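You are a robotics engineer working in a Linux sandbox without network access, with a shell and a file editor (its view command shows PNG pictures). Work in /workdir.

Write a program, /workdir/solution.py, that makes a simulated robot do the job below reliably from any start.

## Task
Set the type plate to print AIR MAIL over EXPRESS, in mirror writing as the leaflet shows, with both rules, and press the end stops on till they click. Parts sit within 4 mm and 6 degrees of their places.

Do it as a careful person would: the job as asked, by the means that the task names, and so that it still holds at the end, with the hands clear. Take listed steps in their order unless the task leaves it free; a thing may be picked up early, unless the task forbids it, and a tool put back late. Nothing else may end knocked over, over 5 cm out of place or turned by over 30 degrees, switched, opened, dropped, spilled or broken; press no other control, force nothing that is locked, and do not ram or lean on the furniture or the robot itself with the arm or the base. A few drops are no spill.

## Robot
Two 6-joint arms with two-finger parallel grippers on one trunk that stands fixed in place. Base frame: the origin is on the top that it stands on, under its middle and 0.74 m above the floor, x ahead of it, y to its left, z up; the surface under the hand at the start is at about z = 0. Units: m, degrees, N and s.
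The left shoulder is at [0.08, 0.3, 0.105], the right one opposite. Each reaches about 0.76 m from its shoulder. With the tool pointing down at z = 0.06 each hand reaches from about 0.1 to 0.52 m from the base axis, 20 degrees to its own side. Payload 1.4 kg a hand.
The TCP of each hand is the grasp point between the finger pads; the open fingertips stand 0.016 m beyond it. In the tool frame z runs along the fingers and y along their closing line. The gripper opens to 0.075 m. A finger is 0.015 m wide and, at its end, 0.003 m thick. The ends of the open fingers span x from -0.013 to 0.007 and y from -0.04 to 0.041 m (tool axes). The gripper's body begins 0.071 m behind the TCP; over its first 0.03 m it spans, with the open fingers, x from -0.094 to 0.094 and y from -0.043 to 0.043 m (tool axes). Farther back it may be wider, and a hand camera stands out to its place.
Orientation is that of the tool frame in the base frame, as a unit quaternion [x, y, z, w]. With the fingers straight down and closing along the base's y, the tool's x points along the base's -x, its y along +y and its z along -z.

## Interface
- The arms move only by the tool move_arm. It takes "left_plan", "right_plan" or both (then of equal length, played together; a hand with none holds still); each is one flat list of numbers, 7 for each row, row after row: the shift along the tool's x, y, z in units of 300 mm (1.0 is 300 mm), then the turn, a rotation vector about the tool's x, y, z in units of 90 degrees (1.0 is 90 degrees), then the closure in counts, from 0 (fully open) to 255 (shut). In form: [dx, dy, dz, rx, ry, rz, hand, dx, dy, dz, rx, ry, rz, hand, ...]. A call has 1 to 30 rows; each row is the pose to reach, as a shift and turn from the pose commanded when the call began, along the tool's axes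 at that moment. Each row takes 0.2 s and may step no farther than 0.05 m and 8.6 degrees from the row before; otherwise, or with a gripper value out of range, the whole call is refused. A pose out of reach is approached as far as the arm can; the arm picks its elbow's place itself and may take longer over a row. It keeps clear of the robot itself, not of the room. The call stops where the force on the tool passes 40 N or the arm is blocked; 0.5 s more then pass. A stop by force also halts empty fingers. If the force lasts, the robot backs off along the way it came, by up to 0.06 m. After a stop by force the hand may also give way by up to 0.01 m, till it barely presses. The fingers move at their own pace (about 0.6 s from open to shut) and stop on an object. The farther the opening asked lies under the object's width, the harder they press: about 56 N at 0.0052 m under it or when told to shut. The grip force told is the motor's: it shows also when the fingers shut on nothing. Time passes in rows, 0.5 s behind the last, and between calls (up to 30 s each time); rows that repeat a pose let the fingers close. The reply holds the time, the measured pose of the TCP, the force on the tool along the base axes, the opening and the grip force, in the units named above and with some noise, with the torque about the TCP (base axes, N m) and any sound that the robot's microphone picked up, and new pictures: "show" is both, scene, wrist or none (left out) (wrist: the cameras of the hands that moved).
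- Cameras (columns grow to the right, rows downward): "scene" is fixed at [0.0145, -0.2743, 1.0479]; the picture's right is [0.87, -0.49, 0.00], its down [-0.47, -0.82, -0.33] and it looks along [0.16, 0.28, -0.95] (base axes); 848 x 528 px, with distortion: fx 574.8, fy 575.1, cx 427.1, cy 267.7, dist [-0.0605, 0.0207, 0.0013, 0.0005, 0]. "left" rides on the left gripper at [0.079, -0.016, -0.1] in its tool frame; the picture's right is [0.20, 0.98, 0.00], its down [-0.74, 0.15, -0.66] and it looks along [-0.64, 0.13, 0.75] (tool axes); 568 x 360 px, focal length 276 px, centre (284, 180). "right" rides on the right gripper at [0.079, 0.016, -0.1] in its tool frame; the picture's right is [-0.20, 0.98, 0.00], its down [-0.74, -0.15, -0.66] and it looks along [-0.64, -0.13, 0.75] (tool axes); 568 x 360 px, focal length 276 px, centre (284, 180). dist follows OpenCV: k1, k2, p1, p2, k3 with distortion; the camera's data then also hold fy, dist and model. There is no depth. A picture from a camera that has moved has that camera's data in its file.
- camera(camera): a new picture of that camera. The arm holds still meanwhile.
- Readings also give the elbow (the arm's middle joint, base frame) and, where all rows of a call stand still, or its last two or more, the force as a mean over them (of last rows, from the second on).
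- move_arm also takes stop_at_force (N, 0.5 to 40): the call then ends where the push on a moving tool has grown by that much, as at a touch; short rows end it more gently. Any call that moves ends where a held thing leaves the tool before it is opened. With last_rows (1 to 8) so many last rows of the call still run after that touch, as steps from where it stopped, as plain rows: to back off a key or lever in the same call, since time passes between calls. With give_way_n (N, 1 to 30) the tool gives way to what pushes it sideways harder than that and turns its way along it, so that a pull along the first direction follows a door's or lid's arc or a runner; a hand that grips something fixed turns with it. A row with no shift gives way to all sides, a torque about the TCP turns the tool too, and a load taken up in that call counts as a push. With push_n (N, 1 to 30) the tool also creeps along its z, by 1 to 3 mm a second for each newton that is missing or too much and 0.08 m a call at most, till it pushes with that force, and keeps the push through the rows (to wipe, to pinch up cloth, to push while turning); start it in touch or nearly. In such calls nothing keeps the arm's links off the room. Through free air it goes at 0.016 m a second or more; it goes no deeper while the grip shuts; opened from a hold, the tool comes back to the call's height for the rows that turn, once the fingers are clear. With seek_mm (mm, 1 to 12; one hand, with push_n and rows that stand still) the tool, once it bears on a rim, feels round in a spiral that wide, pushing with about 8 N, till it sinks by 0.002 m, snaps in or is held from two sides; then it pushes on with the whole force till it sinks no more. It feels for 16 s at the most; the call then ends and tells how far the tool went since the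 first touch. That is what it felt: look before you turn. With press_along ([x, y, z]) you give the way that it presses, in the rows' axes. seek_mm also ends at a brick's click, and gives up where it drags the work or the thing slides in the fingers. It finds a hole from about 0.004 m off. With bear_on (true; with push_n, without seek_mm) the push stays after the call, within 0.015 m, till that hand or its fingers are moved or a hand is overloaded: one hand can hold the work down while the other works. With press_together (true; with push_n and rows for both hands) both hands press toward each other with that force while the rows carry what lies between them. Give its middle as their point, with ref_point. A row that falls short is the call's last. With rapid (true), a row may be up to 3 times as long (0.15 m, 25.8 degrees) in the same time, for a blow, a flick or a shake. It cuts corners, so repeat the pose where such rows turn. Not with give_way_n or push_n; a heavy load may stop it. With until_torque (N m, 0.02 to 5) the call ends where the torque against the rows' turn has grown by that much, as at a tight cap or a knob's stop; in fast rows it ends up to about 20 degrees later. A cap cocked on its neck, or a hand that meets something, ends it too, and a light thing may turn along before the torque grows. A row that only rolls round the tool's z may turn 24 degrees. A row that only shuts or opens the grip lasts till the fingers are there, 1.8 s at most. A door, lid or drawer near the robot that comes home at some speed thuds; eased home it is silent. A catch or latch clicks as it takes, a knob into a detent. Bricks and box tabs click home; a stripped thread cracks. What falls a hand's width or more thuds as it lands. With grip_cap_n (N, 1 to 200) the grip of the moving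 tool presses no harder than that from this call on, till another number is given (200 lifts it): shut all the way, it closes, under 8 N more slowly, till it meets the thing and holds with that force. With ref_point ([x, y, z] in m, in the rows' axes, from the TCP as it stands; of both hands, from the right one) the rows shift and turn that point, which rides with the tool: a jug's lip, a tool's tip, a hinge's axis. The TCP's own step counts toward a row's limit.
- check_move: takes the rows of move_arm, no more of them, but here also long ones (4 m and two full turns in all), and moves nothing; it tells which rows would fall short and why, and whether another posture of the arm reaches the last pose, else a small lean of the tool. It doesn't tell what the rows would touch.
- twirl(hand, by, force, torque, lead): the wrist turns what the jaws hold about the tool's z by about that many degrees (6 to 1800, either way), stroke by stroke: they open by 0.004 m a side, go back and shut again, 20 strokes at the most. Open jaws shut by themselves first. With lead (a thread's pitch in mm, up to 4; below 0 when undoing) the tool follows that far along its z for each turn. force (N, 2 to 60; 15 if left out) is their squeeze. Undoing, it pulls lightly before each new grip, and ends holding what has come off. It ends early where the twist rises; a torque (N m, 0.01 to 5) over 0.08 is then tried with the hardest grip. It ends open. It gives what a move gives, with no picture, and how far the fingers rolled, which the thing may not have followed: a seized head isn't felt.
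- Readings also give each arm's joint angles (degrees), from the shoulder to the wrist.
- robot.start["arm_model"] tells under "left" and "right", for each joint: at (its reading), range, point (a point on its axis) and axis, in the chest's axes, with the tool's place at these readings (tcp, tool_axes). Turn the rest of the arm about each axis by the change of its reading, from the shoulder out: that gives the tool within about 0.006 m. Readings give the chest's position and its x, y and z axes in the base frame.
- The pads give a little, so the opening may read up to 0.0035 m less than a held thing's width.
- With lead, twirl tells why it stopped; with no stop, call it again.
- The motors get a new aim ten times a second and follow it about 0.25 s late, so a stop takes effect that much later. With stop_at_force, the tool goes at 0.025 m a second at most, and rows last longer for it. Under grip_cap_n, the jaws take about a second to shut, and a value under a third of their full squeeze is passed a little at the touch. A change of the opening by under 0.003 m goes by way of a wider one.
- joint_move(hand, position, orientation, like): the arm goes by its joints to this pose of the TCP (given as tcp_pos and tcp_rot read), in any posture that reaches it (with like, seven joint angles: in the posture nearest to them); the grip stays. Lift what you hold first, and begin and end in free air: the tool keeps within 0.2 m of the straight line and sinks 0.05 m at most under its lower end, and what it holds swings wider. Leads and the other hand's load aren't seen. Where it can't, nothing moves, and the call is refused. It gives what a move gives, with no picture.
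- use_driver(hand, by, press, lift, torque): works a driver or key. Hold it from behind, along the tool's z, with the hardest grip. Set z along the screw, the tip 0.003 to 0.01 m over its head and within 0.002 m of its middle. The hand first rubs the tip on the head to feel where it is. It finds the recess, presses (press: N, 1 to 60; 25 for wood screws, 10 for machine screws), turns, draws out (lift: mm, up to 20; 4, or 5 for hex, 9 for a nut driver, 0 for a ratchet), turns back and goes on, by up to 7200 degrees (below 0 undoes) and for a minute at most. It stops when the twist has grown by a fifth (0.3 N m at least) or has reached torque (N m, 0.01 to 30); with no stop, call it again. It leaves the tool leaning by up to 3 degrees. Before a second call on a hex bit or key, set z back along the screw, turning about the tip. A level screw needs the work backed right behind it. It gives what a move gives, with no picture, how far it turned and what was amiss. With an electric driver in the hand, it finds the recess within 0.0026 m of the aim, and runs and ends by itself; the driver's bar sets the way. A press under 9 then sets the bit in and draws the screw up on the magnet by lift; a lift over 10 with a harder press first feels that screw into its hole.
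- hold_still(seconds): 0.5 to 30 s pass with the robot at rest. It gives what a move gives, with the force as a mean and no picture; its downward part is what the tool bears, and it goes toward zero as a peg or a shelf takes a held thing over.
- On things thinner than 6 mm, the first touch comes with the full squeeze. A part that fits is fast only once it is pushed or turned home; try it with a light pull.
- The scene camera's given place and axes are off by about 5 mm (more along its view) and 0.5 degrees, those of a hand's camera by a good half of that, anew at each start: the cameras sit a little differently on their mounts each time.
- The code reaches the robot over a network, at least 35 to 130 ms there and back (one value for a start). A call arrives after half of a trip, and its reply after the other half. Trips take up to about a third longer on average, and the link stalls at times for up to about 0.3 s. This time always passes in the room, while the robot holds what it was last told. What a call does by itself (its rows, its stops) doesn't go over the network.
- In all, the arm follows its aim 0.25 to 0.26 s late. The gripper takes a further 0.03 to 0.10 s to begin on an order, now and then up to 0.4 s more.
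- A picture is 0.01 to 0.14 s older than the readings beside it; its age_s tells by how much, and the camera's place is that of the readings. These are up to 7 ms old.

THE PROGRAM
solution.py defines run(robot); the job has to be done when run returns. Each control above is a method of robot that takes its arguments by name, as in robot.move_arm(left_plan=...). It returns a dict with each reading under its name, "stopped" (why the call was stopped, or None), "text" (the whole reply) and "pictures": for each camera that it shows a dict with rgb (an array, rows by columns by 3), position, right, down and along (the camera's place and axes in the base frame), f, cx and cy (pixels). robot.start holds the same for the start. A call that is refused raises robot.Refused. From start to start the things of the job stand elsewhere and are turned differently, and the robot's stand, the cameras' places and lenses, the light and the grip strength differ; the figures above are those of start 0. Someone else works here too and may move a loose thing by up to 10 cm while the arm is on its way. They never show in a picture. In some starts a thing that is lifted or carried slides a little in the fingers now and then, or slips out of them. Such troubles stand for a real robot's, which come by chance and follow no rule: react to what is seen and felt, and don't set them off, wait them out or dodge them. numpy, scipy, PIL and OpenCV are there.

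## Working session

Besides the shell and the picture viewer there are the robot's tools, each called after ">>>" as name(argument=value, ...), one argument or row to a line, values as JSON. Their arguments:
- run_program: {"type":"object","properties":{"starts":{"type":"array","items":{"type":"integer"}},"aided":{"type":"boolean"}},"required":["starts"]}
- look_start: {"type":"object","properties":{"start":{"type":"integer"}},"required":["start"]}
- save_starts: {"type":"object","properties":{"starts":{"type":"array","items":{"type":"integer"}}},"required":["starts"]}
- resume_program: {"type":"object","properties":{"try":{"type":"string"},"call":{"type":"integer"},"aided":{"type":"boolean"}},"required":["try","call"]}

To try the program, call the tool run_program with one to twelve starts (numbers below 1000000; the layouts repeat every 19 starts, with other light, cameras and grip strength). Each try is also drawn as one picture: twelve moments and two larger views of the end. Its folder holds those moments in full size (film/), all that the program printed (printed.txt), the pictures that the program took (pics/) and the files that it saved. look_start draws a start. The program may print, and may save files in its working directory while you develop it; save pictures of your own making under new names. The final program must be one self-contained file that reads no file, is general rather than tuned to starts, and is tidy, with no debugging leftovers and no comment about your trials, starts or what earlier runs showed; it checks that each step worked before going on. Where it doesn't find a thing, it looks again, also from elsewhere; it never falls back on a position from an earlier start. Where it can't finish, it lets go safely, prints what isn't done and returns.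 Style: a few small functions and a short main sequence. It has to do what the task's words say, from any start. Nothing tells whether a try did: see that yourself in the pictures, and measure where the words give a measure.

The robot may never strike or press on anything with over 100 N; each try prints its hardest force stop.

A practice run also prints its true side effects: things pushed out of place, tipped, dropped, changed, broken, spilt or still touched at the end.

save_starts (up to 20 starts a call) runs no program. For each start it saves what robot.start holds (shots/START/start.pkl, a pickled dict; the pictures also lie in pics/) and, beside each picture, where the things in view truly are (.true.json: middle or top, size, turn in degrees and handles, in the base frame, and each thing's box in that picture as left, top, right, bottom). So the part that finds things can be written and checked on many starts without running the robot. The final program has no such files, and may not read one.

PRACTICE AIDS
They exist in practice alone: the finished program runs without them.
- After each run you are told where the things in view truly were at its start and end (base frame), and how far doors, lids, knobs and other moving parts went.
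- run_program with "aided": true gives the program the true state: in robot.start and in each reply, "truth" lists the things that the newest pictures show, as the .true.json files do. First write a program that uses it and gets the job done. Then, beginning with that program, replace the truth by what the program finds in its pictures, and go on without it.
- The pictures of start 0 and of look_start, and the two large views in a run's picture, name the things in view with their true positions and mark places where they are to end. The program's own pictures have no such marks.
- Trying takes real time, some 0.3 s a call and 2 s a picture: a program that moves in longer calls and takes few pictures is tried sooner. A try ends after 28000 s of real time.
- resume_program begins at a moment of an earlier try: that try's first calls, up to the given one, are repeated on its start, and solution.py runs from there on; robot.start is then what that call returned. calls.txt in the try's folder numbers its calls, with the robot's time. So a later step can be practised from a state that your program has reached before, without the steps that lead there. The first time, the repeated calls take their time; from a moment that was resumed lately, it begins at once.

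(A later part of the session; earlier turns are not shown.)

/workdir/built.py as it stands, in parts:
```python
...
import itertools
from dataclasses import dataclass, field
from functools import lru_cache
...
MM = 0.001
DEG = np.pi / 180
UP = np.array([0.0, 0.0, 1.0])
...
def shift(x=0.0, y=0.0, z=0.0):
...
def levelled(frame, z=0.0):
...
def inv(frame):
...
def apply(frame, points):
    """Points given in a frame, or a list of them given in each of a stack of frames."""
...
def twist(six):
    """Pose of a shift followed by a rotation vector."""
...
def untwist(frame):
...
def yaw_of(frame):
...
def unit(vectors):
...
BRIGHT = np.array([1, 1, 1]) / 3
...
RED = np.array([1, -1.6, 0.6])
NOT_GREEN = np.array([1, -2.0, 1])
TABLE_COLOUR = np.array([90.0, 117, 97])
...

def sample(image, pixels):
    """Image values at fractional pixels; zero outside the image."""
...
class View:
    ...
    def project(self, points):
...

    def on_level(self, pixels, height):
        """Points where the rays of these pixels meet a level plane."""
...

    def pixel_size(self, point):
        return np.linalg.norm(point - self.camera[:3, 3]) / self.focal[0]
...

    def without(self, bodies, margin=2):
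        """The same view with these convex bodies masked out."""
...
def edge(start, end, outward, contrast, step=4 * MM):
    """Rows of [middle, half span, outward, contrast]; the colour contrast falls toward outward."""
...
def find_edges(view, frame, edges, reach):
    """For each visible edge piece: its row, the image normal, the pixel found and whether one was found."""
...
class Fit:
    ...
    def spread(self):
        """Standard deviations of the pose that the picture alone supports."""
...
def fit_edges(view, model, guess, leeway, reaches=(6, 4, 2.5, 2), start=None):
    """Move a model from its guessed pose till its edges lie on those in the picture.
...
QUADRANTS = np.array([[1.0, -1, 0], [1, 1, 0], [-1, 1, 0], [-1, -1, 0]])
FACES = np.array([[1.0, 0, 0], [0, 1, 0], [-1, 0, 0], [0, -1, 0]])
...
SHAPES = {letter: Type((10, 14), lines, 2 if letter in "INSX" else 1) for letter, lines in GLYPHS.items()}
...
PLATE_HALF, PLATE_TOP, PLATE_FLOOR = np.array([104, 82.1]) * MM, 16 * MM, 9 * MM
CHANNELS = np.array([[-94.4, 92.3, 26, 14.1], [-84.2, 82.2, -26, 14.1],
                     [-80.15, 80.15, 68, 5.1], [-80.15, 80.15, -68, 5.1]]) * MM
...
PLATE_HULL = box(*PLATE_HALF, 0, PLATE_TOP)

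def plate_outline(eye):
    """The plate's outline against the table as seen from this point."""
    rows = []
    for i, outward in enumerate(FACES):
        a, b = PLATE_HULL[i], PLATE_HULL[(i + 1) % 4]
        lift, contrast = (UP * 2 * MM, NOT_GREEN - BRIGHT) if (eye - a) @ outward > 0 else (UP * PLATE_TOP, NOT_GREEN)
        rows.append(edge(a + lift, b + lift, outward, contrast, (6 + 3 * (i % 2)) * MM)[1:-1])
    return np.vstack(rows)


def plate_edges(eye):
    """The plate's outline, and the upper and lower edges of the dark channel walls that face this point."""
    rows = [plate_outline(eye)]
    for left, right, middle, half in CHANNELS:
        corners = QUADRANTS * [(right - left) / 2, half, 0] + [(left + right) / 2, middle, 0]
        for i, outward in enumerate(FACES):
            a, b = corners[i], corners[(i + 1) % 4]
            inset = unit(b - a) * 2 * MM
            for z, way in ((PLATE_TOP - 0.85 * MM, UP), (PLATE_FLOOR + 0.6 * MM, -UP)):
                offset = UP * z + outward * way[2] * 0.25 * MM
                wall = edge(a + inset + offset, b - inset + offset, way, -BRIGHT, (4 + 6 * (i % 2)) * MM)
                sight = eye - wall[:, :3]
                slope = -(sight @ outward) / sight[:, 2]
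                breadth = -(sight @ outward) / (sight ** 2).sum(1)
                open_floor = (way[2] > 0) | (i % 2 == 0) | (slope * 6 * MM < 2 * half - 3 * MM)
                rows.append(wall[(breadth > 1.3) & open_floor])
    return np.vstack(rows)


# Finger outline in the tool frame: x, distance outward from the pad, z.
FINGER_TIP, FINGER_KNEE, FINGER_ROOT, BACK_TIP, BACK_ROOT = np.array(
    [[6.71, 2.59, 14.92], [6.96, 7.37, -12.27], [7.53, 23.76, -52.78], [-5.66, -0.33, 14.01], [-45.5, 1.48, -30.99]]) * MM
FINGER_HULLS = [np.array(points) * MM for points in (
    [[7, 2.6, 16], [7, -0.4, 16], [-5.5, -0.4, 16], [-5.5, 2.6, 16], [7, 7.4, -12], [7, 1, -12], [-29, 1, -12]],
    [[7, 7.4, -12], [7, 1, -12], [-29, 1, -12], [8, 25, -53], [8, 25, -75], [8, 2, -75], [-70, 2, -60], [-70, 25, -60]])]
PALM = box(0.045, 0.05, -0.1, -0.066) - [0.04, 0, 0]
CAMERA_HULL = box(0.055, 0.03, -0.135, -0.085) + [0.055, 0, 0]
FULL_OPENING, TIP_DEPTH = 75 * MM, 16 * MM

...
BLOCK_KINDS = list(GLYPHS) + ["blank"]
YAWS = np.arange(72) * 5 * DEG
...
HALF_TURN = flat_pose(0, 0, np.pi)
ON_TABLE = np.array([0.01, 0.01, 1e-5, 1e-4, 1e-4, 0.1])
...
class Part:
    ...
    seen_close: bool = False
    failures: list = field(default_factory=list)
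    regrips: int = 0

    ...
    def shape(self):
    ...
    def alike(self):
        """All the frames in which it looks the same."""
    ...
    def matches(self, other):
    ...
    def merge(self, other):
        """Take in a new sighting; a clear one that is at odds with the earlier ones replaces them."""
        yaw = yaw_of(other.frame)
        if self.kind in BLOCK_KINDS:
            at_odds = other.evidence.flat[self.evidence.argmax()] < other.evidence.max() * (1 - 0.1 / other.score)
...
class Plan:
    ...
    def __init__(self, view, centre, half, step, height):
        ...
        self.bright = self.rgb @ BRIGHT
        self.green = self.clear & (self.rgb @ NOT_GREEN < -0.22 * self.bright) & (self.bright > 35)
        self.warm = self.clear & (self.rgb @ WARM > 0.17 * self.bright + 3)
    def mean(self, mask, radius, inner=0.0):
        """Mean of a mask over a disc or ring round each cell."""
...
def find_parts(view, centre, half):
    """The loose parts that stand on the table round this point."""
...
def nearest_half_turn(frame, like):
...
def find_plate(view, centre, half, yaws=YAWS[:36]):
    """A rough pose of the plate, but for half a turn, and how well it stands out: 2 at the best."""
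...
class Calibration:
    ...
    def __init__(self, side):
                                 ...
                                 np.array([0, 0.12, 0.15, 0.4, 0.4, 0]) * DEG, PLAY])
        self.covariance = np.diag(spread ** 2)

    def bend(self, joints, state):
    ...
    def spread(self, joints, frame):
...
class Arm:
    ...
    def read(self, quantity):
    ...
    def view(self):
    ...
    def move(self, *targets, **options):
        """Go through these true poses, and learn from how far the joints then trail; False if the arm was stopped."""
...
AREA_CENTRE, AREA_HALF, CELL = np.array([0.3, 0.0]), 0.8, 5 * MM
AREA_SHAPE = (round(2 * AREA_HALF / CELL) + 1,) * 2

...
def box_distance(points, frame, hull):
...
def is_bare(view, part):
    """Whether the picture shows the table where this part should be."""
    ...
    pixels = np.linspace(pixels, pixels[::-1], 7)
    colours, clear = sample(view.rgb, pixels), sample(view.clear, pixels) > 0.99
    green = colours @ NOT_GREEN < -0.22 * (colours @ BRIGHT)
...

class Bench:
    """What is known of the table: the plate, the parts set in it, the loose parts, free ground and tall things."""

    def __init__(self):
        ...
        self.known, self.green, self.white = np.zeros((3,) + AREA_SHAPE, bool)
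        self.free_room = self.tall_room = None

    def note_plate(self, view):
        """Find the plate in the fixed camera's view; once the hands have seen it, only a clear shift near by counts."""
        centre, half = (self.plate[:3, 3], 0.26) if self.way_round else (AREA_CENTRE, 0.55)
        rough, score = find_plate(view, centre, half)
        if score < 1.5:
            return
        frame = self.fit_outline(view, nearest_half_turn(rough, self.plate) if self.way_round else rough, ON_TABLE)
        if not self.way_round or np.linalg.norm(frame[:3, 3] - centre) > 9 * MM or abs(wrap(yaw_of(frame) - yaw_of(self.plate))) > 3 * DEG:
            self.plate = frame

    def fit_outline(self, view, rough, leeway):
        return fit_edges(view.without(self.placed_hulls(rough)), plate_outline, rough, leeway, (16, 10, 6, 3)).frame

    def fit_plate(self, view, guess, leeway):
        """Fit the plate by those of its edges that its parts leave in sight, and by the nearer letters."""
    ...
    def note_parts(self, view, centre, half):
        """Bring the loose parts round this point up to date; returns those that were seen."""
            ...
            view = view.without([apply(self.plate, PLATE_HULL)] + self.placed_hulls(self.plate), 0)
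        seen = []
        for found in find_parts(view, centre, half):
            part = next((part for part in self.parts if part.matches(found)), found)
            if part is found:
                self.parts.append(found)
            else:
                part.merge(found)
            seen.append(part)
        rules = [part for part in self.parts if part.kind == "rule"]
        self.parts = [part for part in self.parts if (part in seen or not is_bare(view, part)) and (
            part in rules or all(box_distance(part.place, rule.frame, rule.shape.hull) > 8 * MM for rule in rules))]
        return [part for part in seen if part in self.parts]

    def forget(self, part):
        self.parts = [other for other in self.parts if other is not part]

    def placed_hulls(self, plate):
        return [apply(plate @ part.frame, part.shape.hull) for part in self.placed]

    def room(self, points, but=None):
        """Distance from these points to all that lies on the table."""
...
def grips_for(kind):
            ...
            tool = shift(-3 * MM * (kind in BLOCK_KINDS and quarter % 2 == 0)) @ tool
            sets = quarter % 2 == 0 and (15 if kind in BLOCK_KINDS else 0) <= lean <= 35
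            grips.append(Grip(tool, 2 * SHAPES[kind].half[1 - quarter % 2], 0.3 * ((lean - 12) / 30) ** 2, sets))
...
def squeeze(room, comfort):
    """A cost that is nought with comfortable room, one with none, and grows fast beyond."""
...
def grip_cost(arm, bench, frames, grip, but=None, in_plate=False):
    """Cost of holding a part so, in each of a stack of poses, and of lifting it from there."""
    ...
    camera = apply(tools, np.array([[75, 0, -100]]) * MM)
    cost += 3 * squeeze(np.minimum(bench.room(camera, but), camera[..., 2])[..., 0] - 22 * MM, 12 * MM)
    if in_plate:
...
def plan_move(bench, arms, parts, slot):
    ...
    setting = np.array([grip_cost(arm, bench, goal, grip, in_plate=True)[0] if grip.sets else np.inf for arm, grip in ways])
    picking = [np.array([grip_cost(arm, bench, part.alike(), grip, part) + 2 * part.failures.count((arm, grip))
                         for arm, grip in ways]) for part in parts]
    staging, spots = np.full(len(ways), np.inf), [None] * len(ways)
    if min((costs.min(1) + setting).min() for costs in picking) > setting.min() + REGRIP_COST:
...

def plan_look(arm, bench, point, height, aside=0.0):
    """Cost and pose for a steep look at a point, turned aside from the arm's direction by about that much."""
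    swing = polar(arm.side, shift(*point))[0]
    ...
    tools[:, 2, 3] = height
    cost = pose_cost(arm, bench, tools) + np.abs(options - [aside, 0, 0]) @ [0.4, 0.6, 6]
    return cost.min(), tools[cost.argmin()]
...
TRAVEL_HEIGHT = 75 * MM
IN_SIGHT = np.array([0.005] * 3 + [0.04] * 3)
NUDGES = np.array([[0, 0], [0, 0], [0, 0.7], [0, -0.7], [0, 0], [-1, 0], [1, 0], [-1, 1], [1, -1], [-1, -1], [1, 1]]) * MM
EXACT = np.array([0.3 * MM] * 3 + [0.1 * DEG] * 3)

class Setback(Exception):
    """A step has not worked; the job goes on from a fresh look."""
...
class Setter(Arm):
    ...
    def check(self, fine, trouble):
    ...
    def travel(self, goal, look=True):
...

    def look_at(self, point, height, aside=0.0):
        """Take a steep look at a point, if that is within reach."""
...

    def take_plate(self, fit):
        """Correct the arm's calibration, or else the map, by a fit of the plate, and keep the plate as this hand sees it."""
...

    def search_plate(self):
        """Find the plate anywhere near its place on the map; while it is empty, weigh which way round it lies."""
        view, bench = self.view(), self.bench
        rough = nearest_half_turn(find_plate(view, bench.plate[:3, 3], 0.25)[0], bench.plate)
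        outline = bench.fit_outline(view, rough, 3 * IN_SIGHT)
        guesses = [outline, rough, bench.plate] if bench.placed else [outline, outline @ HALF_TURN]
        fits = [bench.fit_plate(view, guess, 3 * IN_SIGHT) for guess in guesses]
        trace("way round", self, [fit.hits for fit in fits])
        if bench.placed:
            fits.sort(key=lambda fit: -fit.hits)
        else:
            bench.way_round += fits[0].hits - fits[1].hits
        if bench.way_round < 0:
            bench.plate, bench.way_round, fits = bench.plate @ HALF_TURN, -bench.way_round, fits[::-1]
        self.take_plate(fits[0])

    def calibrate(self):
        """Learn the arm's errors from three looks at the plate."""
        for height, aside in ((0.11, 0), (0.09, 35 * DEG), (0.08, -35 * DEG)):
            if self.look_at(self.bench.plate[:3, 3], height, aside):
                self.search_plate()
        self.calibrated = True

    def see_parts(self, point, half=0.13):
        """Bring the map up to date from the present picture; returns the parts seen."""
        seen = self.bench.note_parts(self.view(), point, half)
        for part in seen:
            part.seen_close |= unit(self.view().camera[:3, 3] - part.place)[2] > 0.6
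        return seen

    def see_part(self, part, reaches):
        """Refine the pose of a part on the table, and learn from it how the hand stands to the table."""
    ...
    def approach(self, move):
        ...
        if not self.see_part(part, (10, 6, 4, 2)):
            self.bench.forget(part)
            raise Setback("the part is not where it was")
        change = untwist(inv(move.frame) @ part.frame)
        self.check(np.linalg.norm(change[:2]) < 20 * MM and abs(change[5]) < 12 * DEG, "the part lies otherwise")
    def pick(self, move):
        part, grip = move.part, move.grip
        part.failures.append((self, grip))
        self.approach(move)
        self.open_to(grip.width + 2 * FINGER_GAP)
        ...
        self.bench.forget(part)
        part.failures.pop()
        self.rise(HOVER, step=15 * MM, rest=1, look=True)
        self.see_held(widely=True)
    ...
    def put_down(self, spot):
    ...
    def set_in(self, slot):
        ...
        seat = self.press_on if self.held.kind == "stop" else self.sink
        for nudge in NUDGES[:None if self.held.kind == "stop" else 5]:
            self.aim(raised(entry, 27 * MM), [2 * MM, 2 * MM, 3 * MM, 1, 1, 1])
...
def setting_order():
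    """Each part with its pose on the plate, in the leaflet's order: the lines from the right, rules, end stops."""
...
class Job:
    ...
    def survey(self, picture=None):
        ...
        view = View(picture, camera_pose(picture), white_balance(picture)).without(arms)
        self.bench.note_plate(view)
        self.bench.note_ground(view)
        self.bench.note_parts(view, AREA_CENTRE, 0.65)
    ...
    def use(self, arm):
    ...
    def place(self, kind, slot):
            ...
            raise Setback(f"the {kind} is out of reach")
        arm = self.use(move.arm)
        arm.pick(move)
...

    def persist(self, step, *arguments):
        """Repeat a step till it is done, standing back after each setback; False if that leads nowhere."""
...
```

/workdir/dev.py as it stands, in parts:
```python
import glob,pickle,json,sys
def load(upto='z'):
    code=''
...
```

View /workdir/v/m.png

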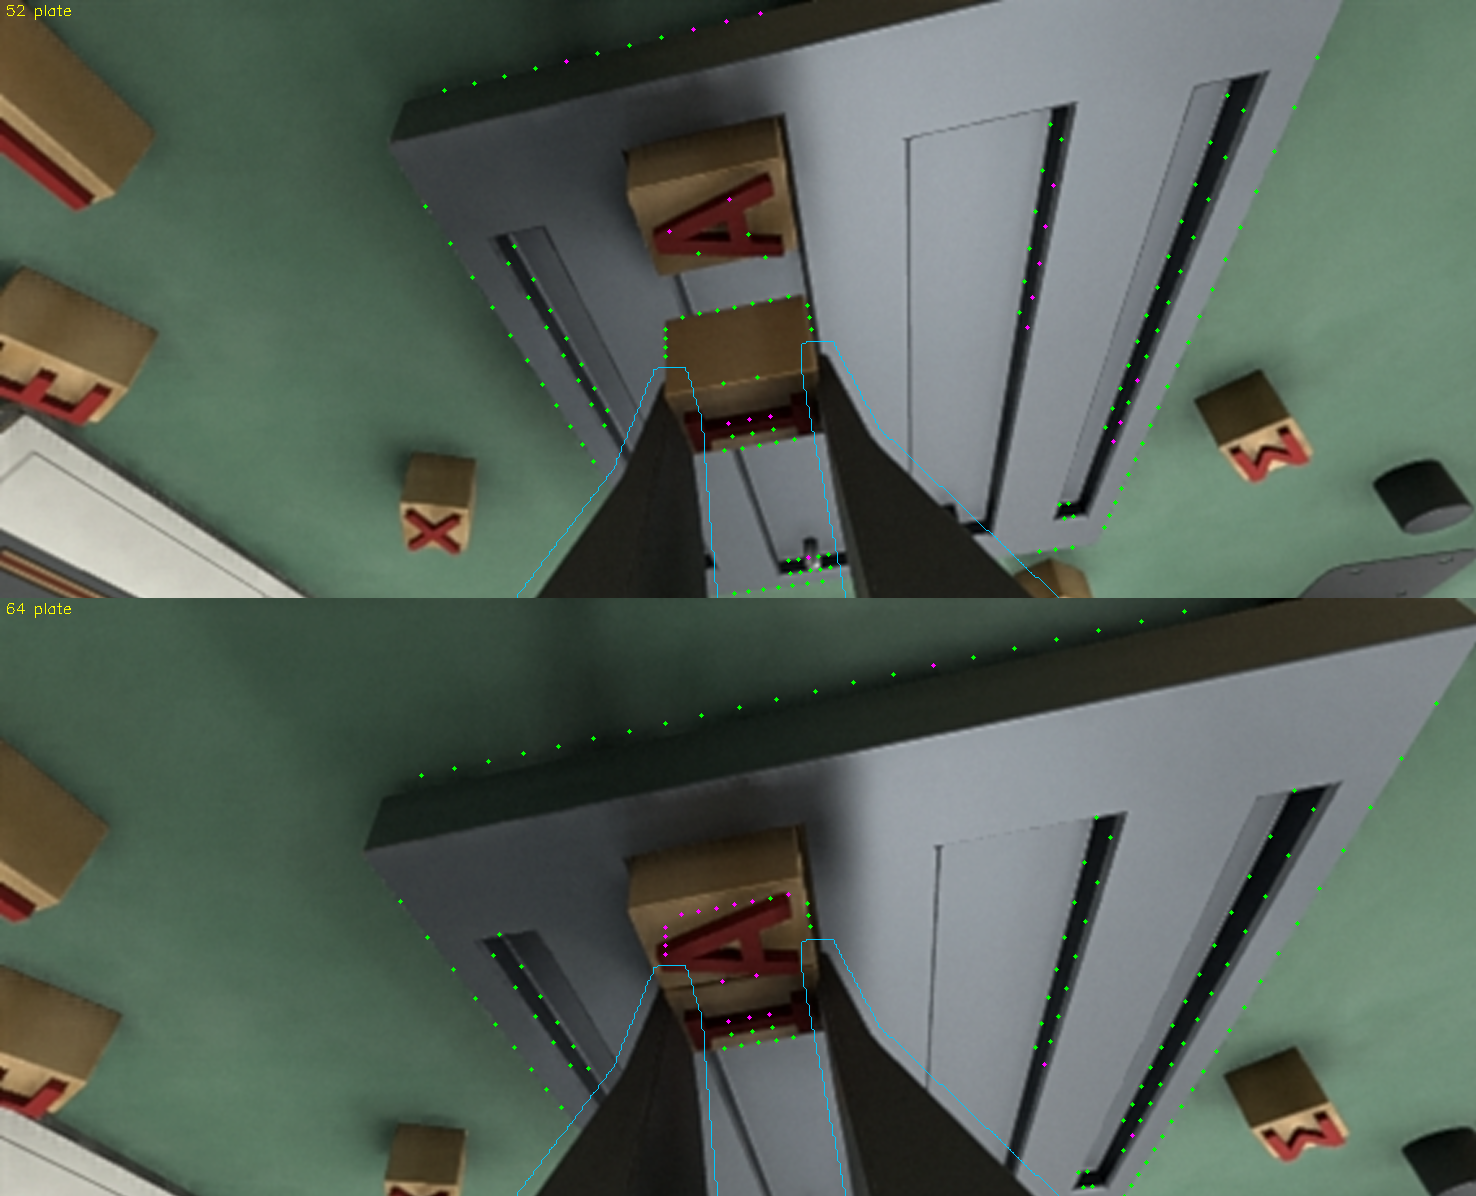

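```bash
cd /workdir && python3 - <<'E'
from ed import *
between('d','def plate_outline(eye):','# Finger outline','''def plate_outline(eye):
    """The plate's outline against the table as seen from this point."""
    rows = []
    for a, b, outward in zip(PLATE_HULL, np.roll(PLATE_HULL[:4], -1, 0), FACES):
        lift = UP * (5 * MM if (eye - a) @ outward > 0 else PLATE_TOP)
        rows.append(edge(a + lift, b + lift, outward, NOT_GREEN, 7 * MM)[1:-1])
    return np.vstack(rows)


def plate_edges(eye):
    """The edges of the plate's top and of its channels as seen from this point."""
    rows = []
    for i, outward in enumerate(FACES):
        a, b = PLATE_HULL[4 + i], PLATE_HULL[4 + (i + 1) % 4]
        drop, contrast = (UP * 0.5 * MM, BRIGHT) if (eye - a) @ outward > 0.06 * eye[2] else (0, NOT_GREEN)
        rows.append(edge(a - drop, b - drop, outward, contrast, (6 + 3 * (i % 2)) * MM)[1:-1])
    return np.vstack(rows + [channel_edges(eye, *channel) for channel in CHANNELS])


def channel_edges(eye, left, right, middle, half):
    """The upper and lower edges of the dark walls that face the eye, and the rims of those that face away."""
    corners, rows = QUADRANTS * [(right - left) / 2, half, 0] + [(left + right) / 2, middle, 0], []
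    for i, outward in enumerate(FACES):
        a, b = corners[i], corners[(i + 1) % 4]
        inset, step = unit(b - a) * 1.5 * MM, 10 * MM if i % 2 else min(half / 3, 4 * MM)
        upper, lower, rim = (edge(a + inset + offset, b - inset + offset, way, contrast, step) for offset, way, contrast in (
            (UP * (PLATE_TOP - 0.85 * MM) + outward * 0.25 * MM, UP, -BRIGHT),
            (UP * (PLATE_FLOOR + 0.6 * MM) - outward * 0.25 * MM, -UP, -BRIGHT),
            (UP * PLATE_TOP + outward * MM, -outward, BRIGHT)))
        sight = eye - upper[:, :3]
        slope, broad = (sight @ outward) / sight[:, 2], -(sight @ outward) > 1.3 * (sight ** 2).sum(1)
        rows += [upper[broad], lower[broad & ((i % 2 == 0) | (-slope * 6 * MM < 2 * half - 3 * MM))]]
        if i % 2 == 0:
            rows.append(rim[(slope > 0.15) & ((slope < 0.8) | (half < 10 * MM))])
    return np.vstack(rows)


''')
E
cat > t46.py <<'E'
from show import *
import collections
R=collections.defaultdict(list); S=[]
for run in ('029_start0','029_start1','029_start2','029_start3','019_start5'):
    L=[e for e in LOG(run) if e['tag']=='plate' and e.get('file')][::2]
    for e in L:
        v=vw(e)
        if 'H' in e: v=v.without([apply(e['tool']@e['H'],SHAPES[e['kind']].hull)])
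        f,E=platefit(e,v); F=f.frame; S.append((f.hits,f.share,f.least_share,len(e['set']),*f.spread()*U,'H' in e))
        if f.hits<50 or f.share<.75: continue
        eye=apply(inv(F),v.camera[:3,3]); ee,n,tg,fo=find_edges(v,F,E,3)
        W=apply(F,ee[:,:3]); p=v.project(W); px=((tg-p)*n).sum(1)
        for r,x,ok in zip(ee,px,fo):
            end='side' if abs(r[3])>abs(r[4]) else '+end' if r[0]>0 else '-end'
            outer=abs(r[0])>.1 or abs(r[1])>.08
            t=('ink','') if (r[9:]==RED).all() else ('far' if r[10]<-1 else 'near',end) if outer else (('upper' if r[8]>0 else 'lower' if r[8]<0 else 'rim')+(' rule' if abs(r[1])>.05 else ' line'),end)
            R[t].append((ok,x))
for t,v in sorted(R.items()):
    A=np.array(v,float); print(t,len(A),'found',A[:,0].mean().round(2),'px',np.percentile(A[A[:,0]>0,1],[5,25,50,75,95]))
S=np.array(S); S=S[S[:,-1]>0]
for name,m in (('letters',S[:,3]<15),('rules',(S[:,3]>=15)&(S[:,3]<17)),('stops',S[:,3]>=17)): print(name,m.sum()); print(np.percentile(S[m,:10],[2,10,50,90],axis=0))
E
python3 t46.py
```

```text
('far', '+end') 790 found 0.98 px [-0.34 -0.16 -0.08 -0.    0.17]
('far', '-end') 1882 found 0.95 px [-0.16 -0.01  0.08  0.18  0.37]
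('far', 'side') 6545 found 1.0 px [-0.27 -0.1  -0.01  0.07  0.23]
('ink', '') 4024 found 0.99 px [-1.05 -0.42 -0.06  0.36  1.5 ]
('lower line', '+end') 325 found 1.0 px [-0.6  -0.36 -0.23 -0.1   0.18]
('lower line', '-end') 914 found 0.83 px [-0.12  0.14  0.36  0.54  0.96]
('lower line', 'side') 1653 found 0.98 px [-0.42 -0.11  0.21  0.4   0.71]
('lower rule', '+end') 481 found 0.93 px [-2.39 -0.6  -0.39 -0.23 -0.05]
('lower rule', '-end') 650 found 0.94 px [-2.93 -0.32  0.15  0.5   0.91]
('lower rule', 'side') 3796 found 0.98 px [-0.36 -0.08  0.15  0.44  0.91]
('near', '+end') 959 found 1.0 px [-1.15 -0.26 -0.11  0.04  0.33]
('near', '-end') 302 found 1.0 px [-0.76 -0.18 -0.05  0.05  0.18]
('rim line', '+end') 95 found 0.81 px [-1.2  -0.7  -0.48 -0.19  0.02]
('rim line', '-end') 179 found 0.99 px [-0.95 -0.43 -0.16 -0.03  0.18]
('rim rule', '+end') 540 found 0.97 px [-0.88 -0.41 -0.1   0.11  0.76]
('rim rule', '-end') 161 found 1.0 px [-0.31 -0.05  0.07  0.19  0.44]
('upper line', '+end') 314 found 1.0 px [-0.3  -0.2  -0.12 -0.04  0.1 ]
('upper line', '-end') 911 found 0.98 px [-0.94 -0.12  0.1   0.36  2.16]
('upper line', 'side') 1677 found 0.97 px [-0.24 -0.06  0.21  0.43  2.95]
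('upper rule', '+end') 508 found 1.0 px [-0.3  -0.14 -0.07 -0.01  0.2 ]
('upper rule', '-end') 674 found 1.0 px [-0.42 -0.15  0.01  0.18  0.43]
('upper rule', 'side') 4240 found 0.98 px [-0.17  0.01  0.14  0.26  0.55]
letters 219
[[ 70.36   0.83   0.69   0.     0.08   0.05   0.05   0.06   0.05   0.05]
 [ 85.     0.88   0.76   0.     0.09   0.06   0.06   0.07   0.05   0.06]
 [117.     0.93   0.87   5.     0.12   0.07   0.08   0.08   0.07   0.07]
 [136.     0.98   0.96  13.     0.23   0.11   0.15   0.12   0.13   0.1 ]]
rules 38
[[22.22  0.64  0.33 15.    0.14  0.1   0.13  0.09  0.06  0.06]
 [29.7   0.85  0.78 15.    0.14  0.11  0.14  0.1   0.09  0.07]
 [54.5   0.92  0.88 16.    0.19  0.17  0.19  0.21  0.17  0.11]
 [97.9   0.97  0.96 16.    1.47  0.26  2.59  0.5   1.98  0.16]]
stops 25
[[36.96  0.77  0.71 17.    0.18  0.08  0.2   0.13  0.13  0.1 ]
 [45.    0.82  0.75 17.    0.19  0.09  0.21  0.13  0.14  0.11]
 [53.    0.9   0.81 17.    0.23  0.13  0.29  0.24  0.16  0.2 ]
 [67.6   0.95  0.93 18.    0.3   0.25  0.47  0.33  0.17  0.29]]
```

```bash
cd /workdir && python3 - <<'E'
from ed import *
sub('d','rim[(slope > 0.15) & ((slope < 0.8) | (half < 10 * MM))]','rim[slope > 0.15]')
E
python3 t46.py | tail -15; cat > t47.py <<'E'
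from show import *
for run in ('029_start0','029_start2','029_start3'):
    L=LOG(run); T=open(rdir(run)+'/trace.txt').read().split('\n')
    for i,e in enumerate(L):
        if (e['tag']=='sunk' and e['kind']=='rule') or e['tag']=='stop down':
            j=max(k for k in range(i) if L[k]['tag']=='aim'); a=L[j]; v=vw(a).without([apply(a['tool']@a['H'],SHAPES[a['kind']].hull)])
            f,_=platefit(a,v); F=inv(f.frame)@a['tool']@a['H']
            slots=[s for k,s in setting_order() if k==a['kind']]; s=min(slots,key=lambda s:np.linalg.norm(s[:3,3]-F[:3,3]))
            print(run[-1],j,a['kind'],f.hits,round(f.share,2),(untwist(inv(s)@F)*U)[[0,1,2,5]].round(1),f.spread()[:3]*1000,'|',' '.join(T[i].split('[')[1].split()[:3]))
E
python3 t47.py
```

```text
letters 219
[[ 70.36   0.83   0.69   0.     0.08   0.05   0.05   0.06   0.05   0.05]
 [ 85.     0.87   0.75   0.     0.09   0.06   0.06   0.07   0.05   0.06]
 [117.     0.92   0.86   5.     0.12   0.07   0.08   0.08   0.07   0.07]
 [136.2    0.97   0.96  13.     0.23   0.11   0.15   0.12   0.13   0.1 ]]
rules 38
[[25.22  0.63  0.07 15.    0.14  0.1   0.13  0.09  0.06  0.06]
 [33.4   0.85  0.74 15.    0.14  0.11  0.14  0.1   0.09  0.07]
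 [54.5   0.92  0.88 16.    0.19  0.16  0.19  0.2   0.17  0.11]
 [97.9   0.98  0.96 16.    0.65  0.25  1.04  0.39  0.85  0.14]]
stops 25
[[38.4   0.77  0.71 17.    0.18  0.08  0.2   0.13  0.13  0.1 ]
 [45.4   0.82  0.75 17.    0.19  0.09  0.21  0.13  0.14  0.11]
 [53.    0.89  0.81 17.    0.23  0.13  0.29  0.24  0.16  0.2 ]
 [68.8   0.95  0.93 18.    0.3   0.25  0.47  0.33  0.17  0.28]]
0 468 rule 91 0.99 [-0.1  0.5 13.2 -0. ] [0.18 0.11 0.15] | -1.3 -0.3 2.6
0 489 rule 59 0.88 [ 1.4 -0.5 12.5 -0.1] [0.17 0.2  0.17] | -1.6 0. -0.1
0 507 stop 65 0.96 [ 0.  -0.3 16.3 -0.3] [0.25 0.27 0.25] | -0.4 -0.4 5.4
0 527 stop 49 0.82 [-0.6 -0.4 17.6  0.1] [0.22 0.11 0.32] | -0. -0.5 4.8
2 537 rule 84 0.92 [ 0.2 -0.7 13.2 -0.1] [0.16 0.1  0.14] | -0.4 0.2 -0.
2 564 rule 63 0.89 [ 1.9 -1.2 13.3 -0.2] [0.16 0.2  0.17] | 0. -0.4 -1.2
2 581 stop 66 0.97 [-1.  -0.5 16.4  0.1] [0.23 0.26 0.21] | -0.1 -0.4 5.6
2 617 stop 54 0.89 [ 0.1 -0.3 15.2  0.1] [0.19 0.09 0.26] | -1.3 0.4 12.5
2 627 stop 53 0.88 [ 0.7 -1.1 16.5 -0.1] [0.2  0.09 0.28] | 0.5 -0.4 4.2
3 524 rule 99 0.9 [ 0.7  0.7 12.2 -0.2] [0.16 0.11 0.13] | 0.1 0.4 -0.9
3 552 rule 42 1.0 [-1.4  0.4  9.5  0.2] [0.59 0.12 0.79] | 2.8 3.2 8.7
3 570 rule 38 0.95 [ 0.8  0.9 11.5 -0. ] [0.65 0.11 0.96] | 1.2 -1. 5.1
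3 579 rule 39 0.98 [ 0.4  1.6 11.1  0.2] [0.62 0.12 0.94] | 1.8 1.7 8.7
3 591 rule 38 0.97 [ 2.1 -0.3 12.6 -0.2] [0.65 0.12 1.03] | 4.7 -0.9 6.4
3 606 rule 24 0.59 [-0.2  0.9 11.7 -0.2] [985.64   1.46   3.4 ] | 3. 4.6 8.1
3 634 rule 56 0.89 [ 0.3  0.6 11.2  0. ] [0.14 0.19 0.19] | 1.6 1.6 8.6
3 646 rule 54 0.87 [ 0.5  0.2 12.6  0. ] [0.15 0.19 0.19] | -1.7 -0.5 3.
3 655 rule 59 0.89 [ 0.1  1.4 13.  -0. ] [0.14 0.17 0.18] | 0.7 1.1 8.2
3 664 rule 55 0.89 [ 0.8 -0.1 12.  -0.1] [0.15 0.19 0.19] | 3.8 0.6 3.9
3 673 rule 55 0.87 [ 0.6  0.8 10.7 -0.2] [0.15 0.19 0.19] | 1.4 1.2 8.
3 695 rule 59 0.89 [ 0.2 -0.1 13.2 -0.1] [0.15 0.19 0.19] | -0.9 -0.5 0.4
3 717 stop 53 0.9 [-0.4 -0.4 16.7 -0. ] [0.27 0.14 0.39] | -1.2 0.4 12.7
3 729 stop 54 0.87 [ 0.4 -1.  14.8  0.2] [0.24 0.13 0.35] | -0.2 0.1 4.1
3 749 stop 68 0.93 [ 0.5  1.  18.7  0.1] [0.18 0.11 0.22] | 0.5 -0.7 4.7
```

```bash
cd /workdir && ls start0 start0/pics; python3 -c "
import json,glob
for f in glob.glob('shots/0/pics/*scene*.true.json'):
    d=json.load(open(f)); print({k:v for k,v in d.items() if k!='things'}); print(d['things'][0]); print(d['things'][1])
"; ls *.md *.txt 2>/dev/null; grep -n -i "pitch" *.py | grep -v "^built\|^solution" | head
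```

```text
start0:
pics

start0/pics:
000_left.json
000_left.png
000_right.json
000_right.png
000_scene.json
000_scene.png
{'time_s': 0.0}
{'name': 'type plate', 'centre': [0.31, 0.0, 0.011], 'size': [0.208, 0.164, 0.021], 'yaw': -90.0, 'tilt': 0, 'foot_top_z': [0.0, 0.021], 'box': [423, 192, 552, 322]}
{'name': 'letter a type block', 'centre': [0.433, 0.103, 0.012], 'size': [0.02, 0.028, 0.023], 'yaw': -48.0, 'tilt': 0, 'foot_top_z': [0.0, 0.023], 'box': [505, 176, 519, 194]}
o0.txt
o10.txt
o5.txt
```

```bash
cd /workdir; cat start0/pics/000_scene.json | head -c 900
```

```text
{"position": [0.0145, -0.2743, 1.0479], "right": [0.8702, -0.4928, 0.0], "down": [-0.4658, -0.8226, -0.3262], "along": [0.1607, 0.2838, -0.9453], "f": 574.8, "cx": 427.1, "cy": 267.7, "fy": 575.1, "dist": [-0.0605, 0.0207, 0.0013, 0.0005, 0], "model": "radial", "age_s": 0.037}
```

View /workdir/start0/pics/000_scene.png

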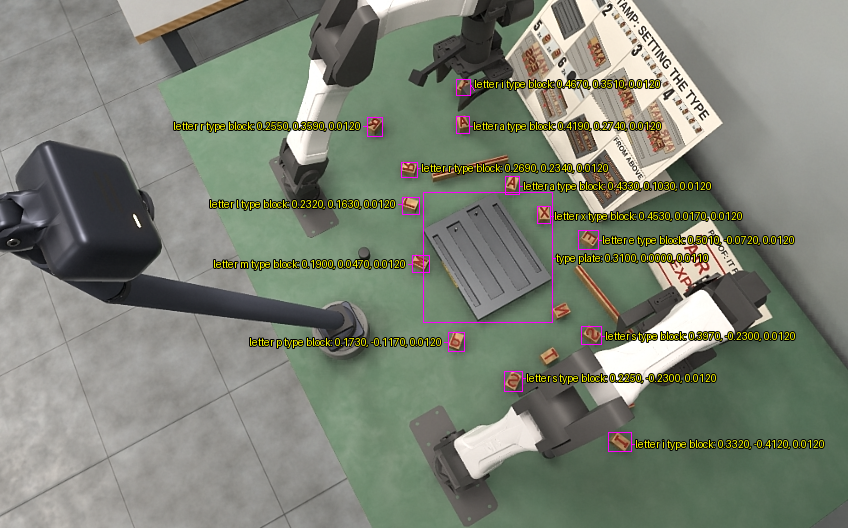

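```bash
cd /workdir && python3 - <<'E'
from ed import *
sub('c','''def sample(image, pixels):''','''def is_green(colours):
    return colours @ NOT_GREEN < -0.22 * (colours @ BRIGHT)


def sample(image, pixels):''')
sub('c','''    def without(self, bodies, margin=2):''','''    def silhouettes(self):
        """The same view with all but the table in plain grey."""
        other = copy.copy(self)
        other.rgb = cv2.GaussianBlur(np.float32(np.where(is_green(self.rgb)[..., None], TABLE_COLOUR, 100)), (0, 0), 1)
        return other

    def without(self, bodies, margin=2):''')
between('c','    def on_level(self','    def pixel_size','')
sub('e','self.clear & (self.rgb @ NOT_GREEN < -0.22 * self.bright) & (self.bright > 35)','self.clear & is_green(self.rgb) & (self.bright > 35)')
between('h','    colours, clear = sample(view.rgb, pixels)','\n\nclass Bench','''    clear = sample(view.clear, pixels) > 0.99
    return clear.mean() > 0.5 and is_green(sample(view.rgb, pixels))[clear].mean() > 0.8
''')
sub('h','if self.way_round else rough, ON_TABLE)','if self.way_round else rough, ON_TABLE, (8, 5, 3))')
between('h','    def fit_outline','    def fit_plate','''    def fit_outline(self, view, rough, leeway, reaches):
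        return fit_edges(view.silhouettes().without(self.placed_hulls(rough)), plate_outline, rough, leeway, reaches).frame

    def seek_plate(self, view):
        """The best fit of the plate near its place on the map and, while it is empty, also the other way round."""
        rough = find_plate(view, self.plate[:3, 3], 0.25, yaw_of(self.plate) + YAWS[:5] - YAWS[2])[0]
        outline = self.fit_outline(view, rough, ROUGHLY, (48, 32, 24, 16, 16, 10, 6, 3))
        shifts = [shift(x * MM, y * MM) for x, y in itertools.product((0, -5, 5, -10, 10) if self.placed else (0, -4, 4), repeat=2)]
        return [max((self.fit_plate(view, guess @ offset, ROUGHLY) for offset in shifts), key=lambda fit: fit.hits)
                for guess in [outline] + [outline @ HALF_TURN] * (not self.placed)]

''')
sub('h','''AREA_SHAPE = (round''','''IN_SIGHT = np.array([0.005] * 3 + [0.04] * 3)
ROUGHLY = 3 * IN_SIGHT
AREA_SHAPE = (round''')
sub('j','IN_SIGHT = np.array([0.005] * 3 + [0.04] * 3)\n','')
E
grep -n "on_level" src/*.py; cat > t41.py <<'E'
from show import *
import time, multiprocessing as mp
DS=[x for x in pickle.load(open('ds_way.pkl','rb')) if x[0][:3] in ('017','019','029','026','027') or x[1]['n']<20]
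DS=[x for x in DS if not (x[0][:3]=='026' and x[1]['n']>12)]
def one(k):
    r,e=DS[k]; rng=np.random.default_rng(k); b=bench_of(e); v=vw(e); t=time.time()
    fs=sorted(b.seek_plate(v),key=lambda f:-f.hits); ref=fs[0]; out=[]; t=time.time()-t
    for _ in range(2):
        w=copy.copy(v); d=np.r_[rng.normal(0,.008,3),rng.normal(0,2.5*DEG,3)]
        w.camera=v.camera@inv(e['mount'])@shift(z=-.17)@twist(d)@shift(z=.17)@e['mount']
        b2=bench_of(e); b2.plate=levelled(ref.frame)@shift(*rng.normal(0,.012,2))
        f=max(b2.seek_plate(w),key=lambda f:f.hits); m=apply(inv(w.camera),f.frame[:3,3])-apply(inv(v.camera),ref.frame[:3,3])
        out.append((np.linalg.norm(m),f.share,f.least_share,f.hits/ref.hits))
    return r,e['n'],len(e['set']),ref.share,ref.least_share,ref.hits-fs[-1].hits,t,np.array(out)
if __name__=='__main__':
    R=mp.Pool(2).map(one,range(len(DS)))
    print(len(R),[(r,n,k,round(float(s),2),round(float(l),2)) for r,n,k,s,l,*_ in R if s<.9 or l<.8])
    print('margin',sorted(x[5] for x in R if not x[2])[:12],'time',np.percentile([x[6] for x in R],[50,100]))
    A=np.concatenate([x[-1] for x in R]); ok=A[:,0]<.004; print(ok.mean().round(3),'good min',np.sort(A[ok,1])[:4]); B=A[~ok]; print((B[np.argsort(-B[:,1])][:12]*[1000,1,1,1]).T)
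E
time python3 t41.py
```

```text
66 [('027_start0', 3, 17, 0.48, 0.2), ('027_start0', 5, 17, 0.9, 0.86), ('027_start0', 130, 18, 0.48, 0.18)]
margin [14, 15, 15, 15, 15, 15, 16, 16, 17, 17, 17, 18] time [0.27 0.54]
0.97 good min [0.46 0.91 0.91 0.92]
[[10.37 20.22 38.49 38.09]
 [ 0.91  0.43  0.41  0.29]
 [ 0.85  0.38  0.37  0.19]
 [ 1.81  0.5   0.92  0.62]]
real	0m32.439s
user	0m59.889s
sys	0m0.294s
```

```bash
cd /workdir && python3 - <<'E'
from ed import *
sub('h','''        shifts = [shift(x * MM, y * MM) for x, y in itertools.product((0, -5, 5, -10, 10) if self.placed else (0, -4, 4), repeat=2)]
''','''        steps = np.arange(-20, 21, 5) if self.placed else (0, -4, 4)
        shifts = [shift(x * MM, y * MM) for x, y in itertools.product(steps, steps)]
''')
between('h','    def note_plate','    def fit_outline','''    def note_plate(self, view):
        """Find the plate in the fixed camera's view; once the hands have seen it, only a clear shift near by counts."""
        centre, half = (self.plate[:3, 3], 0.26) if self.way_round else (AREA_CENTRE, 0.55)
        rough, score = find_plate(view, centre, half)
        if score < 1.5:
            return False
        frame = self.fit_outline(view, nearest_half_turn(rough, self.plate) if self.way_round else rough, ON_TABLE, (8, 5, 3))
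        if self.way_round and (np.abs(untwist(inv(self.plate) @ frame)) < [10 * MM] * 3 + [3 * DEG] * 3).all():
            return False
        self.plate = frame
        return True

''')
sub('h','''        self.free_room = self.tall_room = None
''','''        self.free_room = self.tall_room = None
        self.failures = []
''')
between('h','        seen = []\n','    def forget','''        seen = []
        for found in find_parts(view, centre, half):
            found.seen_close = view.pixel_size(found.place) < MM and unit(view.camera[:3, 3] - found.place)[2] > 0.6
            part = next((part for part in self.parts if part.matches(found)), found)
            if part is found:
                self.parts.append(found)
            else:
                part.merge(found)
            seen.append(part)
        self.parts = [part for part in self.parts if (part in seen or not is_bare(view, part)) and not self.overlaps(part)]
        return [part for part in seen if part in self.parts]

    def overlaps(self, part):
        """Whether the plate or a rule lies where this part seemed to be."""
        boxes = [(rule.frame, rule.shape.hull) for rule in self.parts if rule.kind == "rule" and part.kind != "rule"]
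        boxes += [(self.plate, PLATE_HULL)] * (self.plate is not None)
        return any(box_distance(part.place, frame, hull) < 8 * MM for frame, hull in boxes)

''')
sub('e','    failures: list = field(default_factory=list)\n','')
sub('a','import dataclass, field','import dataclass')
sub('e','''        """Take in a new sighting; a clear one that is at odds with the earlier ones replaces them."""
        yaw = yaw_of(other.frame)
''','''        """Take in a new sighting, unless it is from afar and the part has been seen from near by."""
        if self.seen_close and not other.seen_close:
            return
        self.seen_close, yaw = other.seen_close, yaw_of(other.frame)
''')
sub('g','''        self.covariance = np.diag(spread ** 2)
''','''        self.covariance = self.prior = np.diag(spread ** 2)
''')
sub('i','''    cost += 3 * squeeze(np.minimum(bench.room(camera''','''    for place in [place for place, *way in bench.failures if way == [arm, grip]]:
        cost += 2 * (np.linalg.norm(frames[..., :3, 3] - place, axis=-1) < 30 * MM)
    cost += 3 * squeeze(np.minimum(bench.room(camera''')
between('i','    picking = [np.array(','    staging, spots = np.full','''    picking = [np.array([grip_cost(arm, bench, part.alike(), grip, part) for arm, grip in ways]) for part in parts]
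''')
sub('i','sets = quarter % 2 == 0 and (15 if kind in BLOCK_KINDS else 0) <= lean <= 35','sets = quarter % 2 == 0 and lean in ((15, 25, 35) if kind in BLOCK_KINDS else (0, 15, 25))')
sub('i','def plan_look(arm, bench, point, height, aside=0.0):','def plan_look(arm, bench, point, height, aside=0.0, back=0.0):')
sub('i',"turned aside from the arm's direction by about that much.","if possible turned aside and drawn back by that much.")
sub('i','[aside, 0, 0]','[aside, 0, back]')
between('j','    def look_at','    def take_plate','''    def look_at(self, point, height, aside=0.0, back=0.0):
        """Take a steep look at a point, if that is within reach."""
        cost, tool = plan_look(self, self.bench, point, height, aside, back)
        if cost < 3:
            self.travel(tool)
        return cost < 3

''')
between('j','    def search_plate','    def see_part(self','''    def search_plate(self):
        """Look for the plate near its place on the map; while it is empty, weigh which way round it lies."""
        bench, fits = self.bench, self.bench.seek_plate(self.view())
        trace("way round", self, [(fit.hits, round(float(fit.share), 2)) for fit in fits])
        if max(fit.share for fit in fits) < 0.8:
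            return False
        bench.way_round += fits[0].hits - fits[-1].hits
        if bench.way_round < 0:
            bench.plate, bench.way_round, fits = bench.plate @ HALF_TURN, -bench.way_round, fits[::-1]
        self.take_plate(fits[0])
        return True

    def calibrate(self):
        """Learn the arm's errors from three good looks at the plate."""
        good = 0
        for height, aside, back in PLATE_LOOKS:
            good += good < 3 and self.look_at(self.bench.plate[:3, 3], height, aside, back) and self.search_plate()
        self.check(good >= 2, "the plate is not where it was")
        self.calibrated = True

    def doubt_calibration(self):
        self.calibration.covariance, self.calibrated = self.calibration.prior, False

    def see_parts(self, point, half=0.13):
        """Bring the map up to date from the present picture; returns the parts seen."""
        return self.bench.note_parts(self.view(), point, half)

''')
sub('j','''EXACT = ''','''PLATE_LOOKS = [(0.11, 0, 0.04), (0.09, 35 * DEG, 0.04), (0.08, -35 * DEG, 0.04), (0.13, 15 * DEG, 0.08), (0.1, -15 * DEG, 0)]
EXACT = ''')
sub('j','''            self.bench.forget(part)
            raise Setback("the part is not where it was")
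''','''            if not self.look_at(part.place, 0.07) or part not in self.see_parts(part.place):
                self.bench.forget(part)
            raise Setback("the part is not where it was")
''')
sub('j','''        part.failures.append((self, grip))
''','')
sub('j','''        part.failures.pop()
''','')
sub('j','for nudge in NUDGES[:None if self.held.kind == "stop" else 5]:','for nudge in NUDGES[:5 if self.held.kind in BLOCK_KINDS else None]:')
sub('k','''        self.bench.note_plate(view)
''','''        if self.bench.note_plate(view):
            for arm in self.arms:
                arm.doubt_calibration()
''')
between('k','        arm = self.use(move.arm)','    def persist','''        arm, failures = self.use(move.arm), self.bench.failures
        failures.append((move.part.place, arm, move.grip))
        arm.pick(move)
        if move.spot is None:
            failures[-1] = (apply(self.bench.plate, slot[:3, 3]), arm, move.grip)
            arm.set_in(slot)
        else:
            failures[-1] = (move.spot[:3, 3], arm, move.grip)
            arm.put_down(move.spot)
        failures.pop()
        return move.spot is None

''')
E
python3 build.py
```

```text
1669 lines
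```

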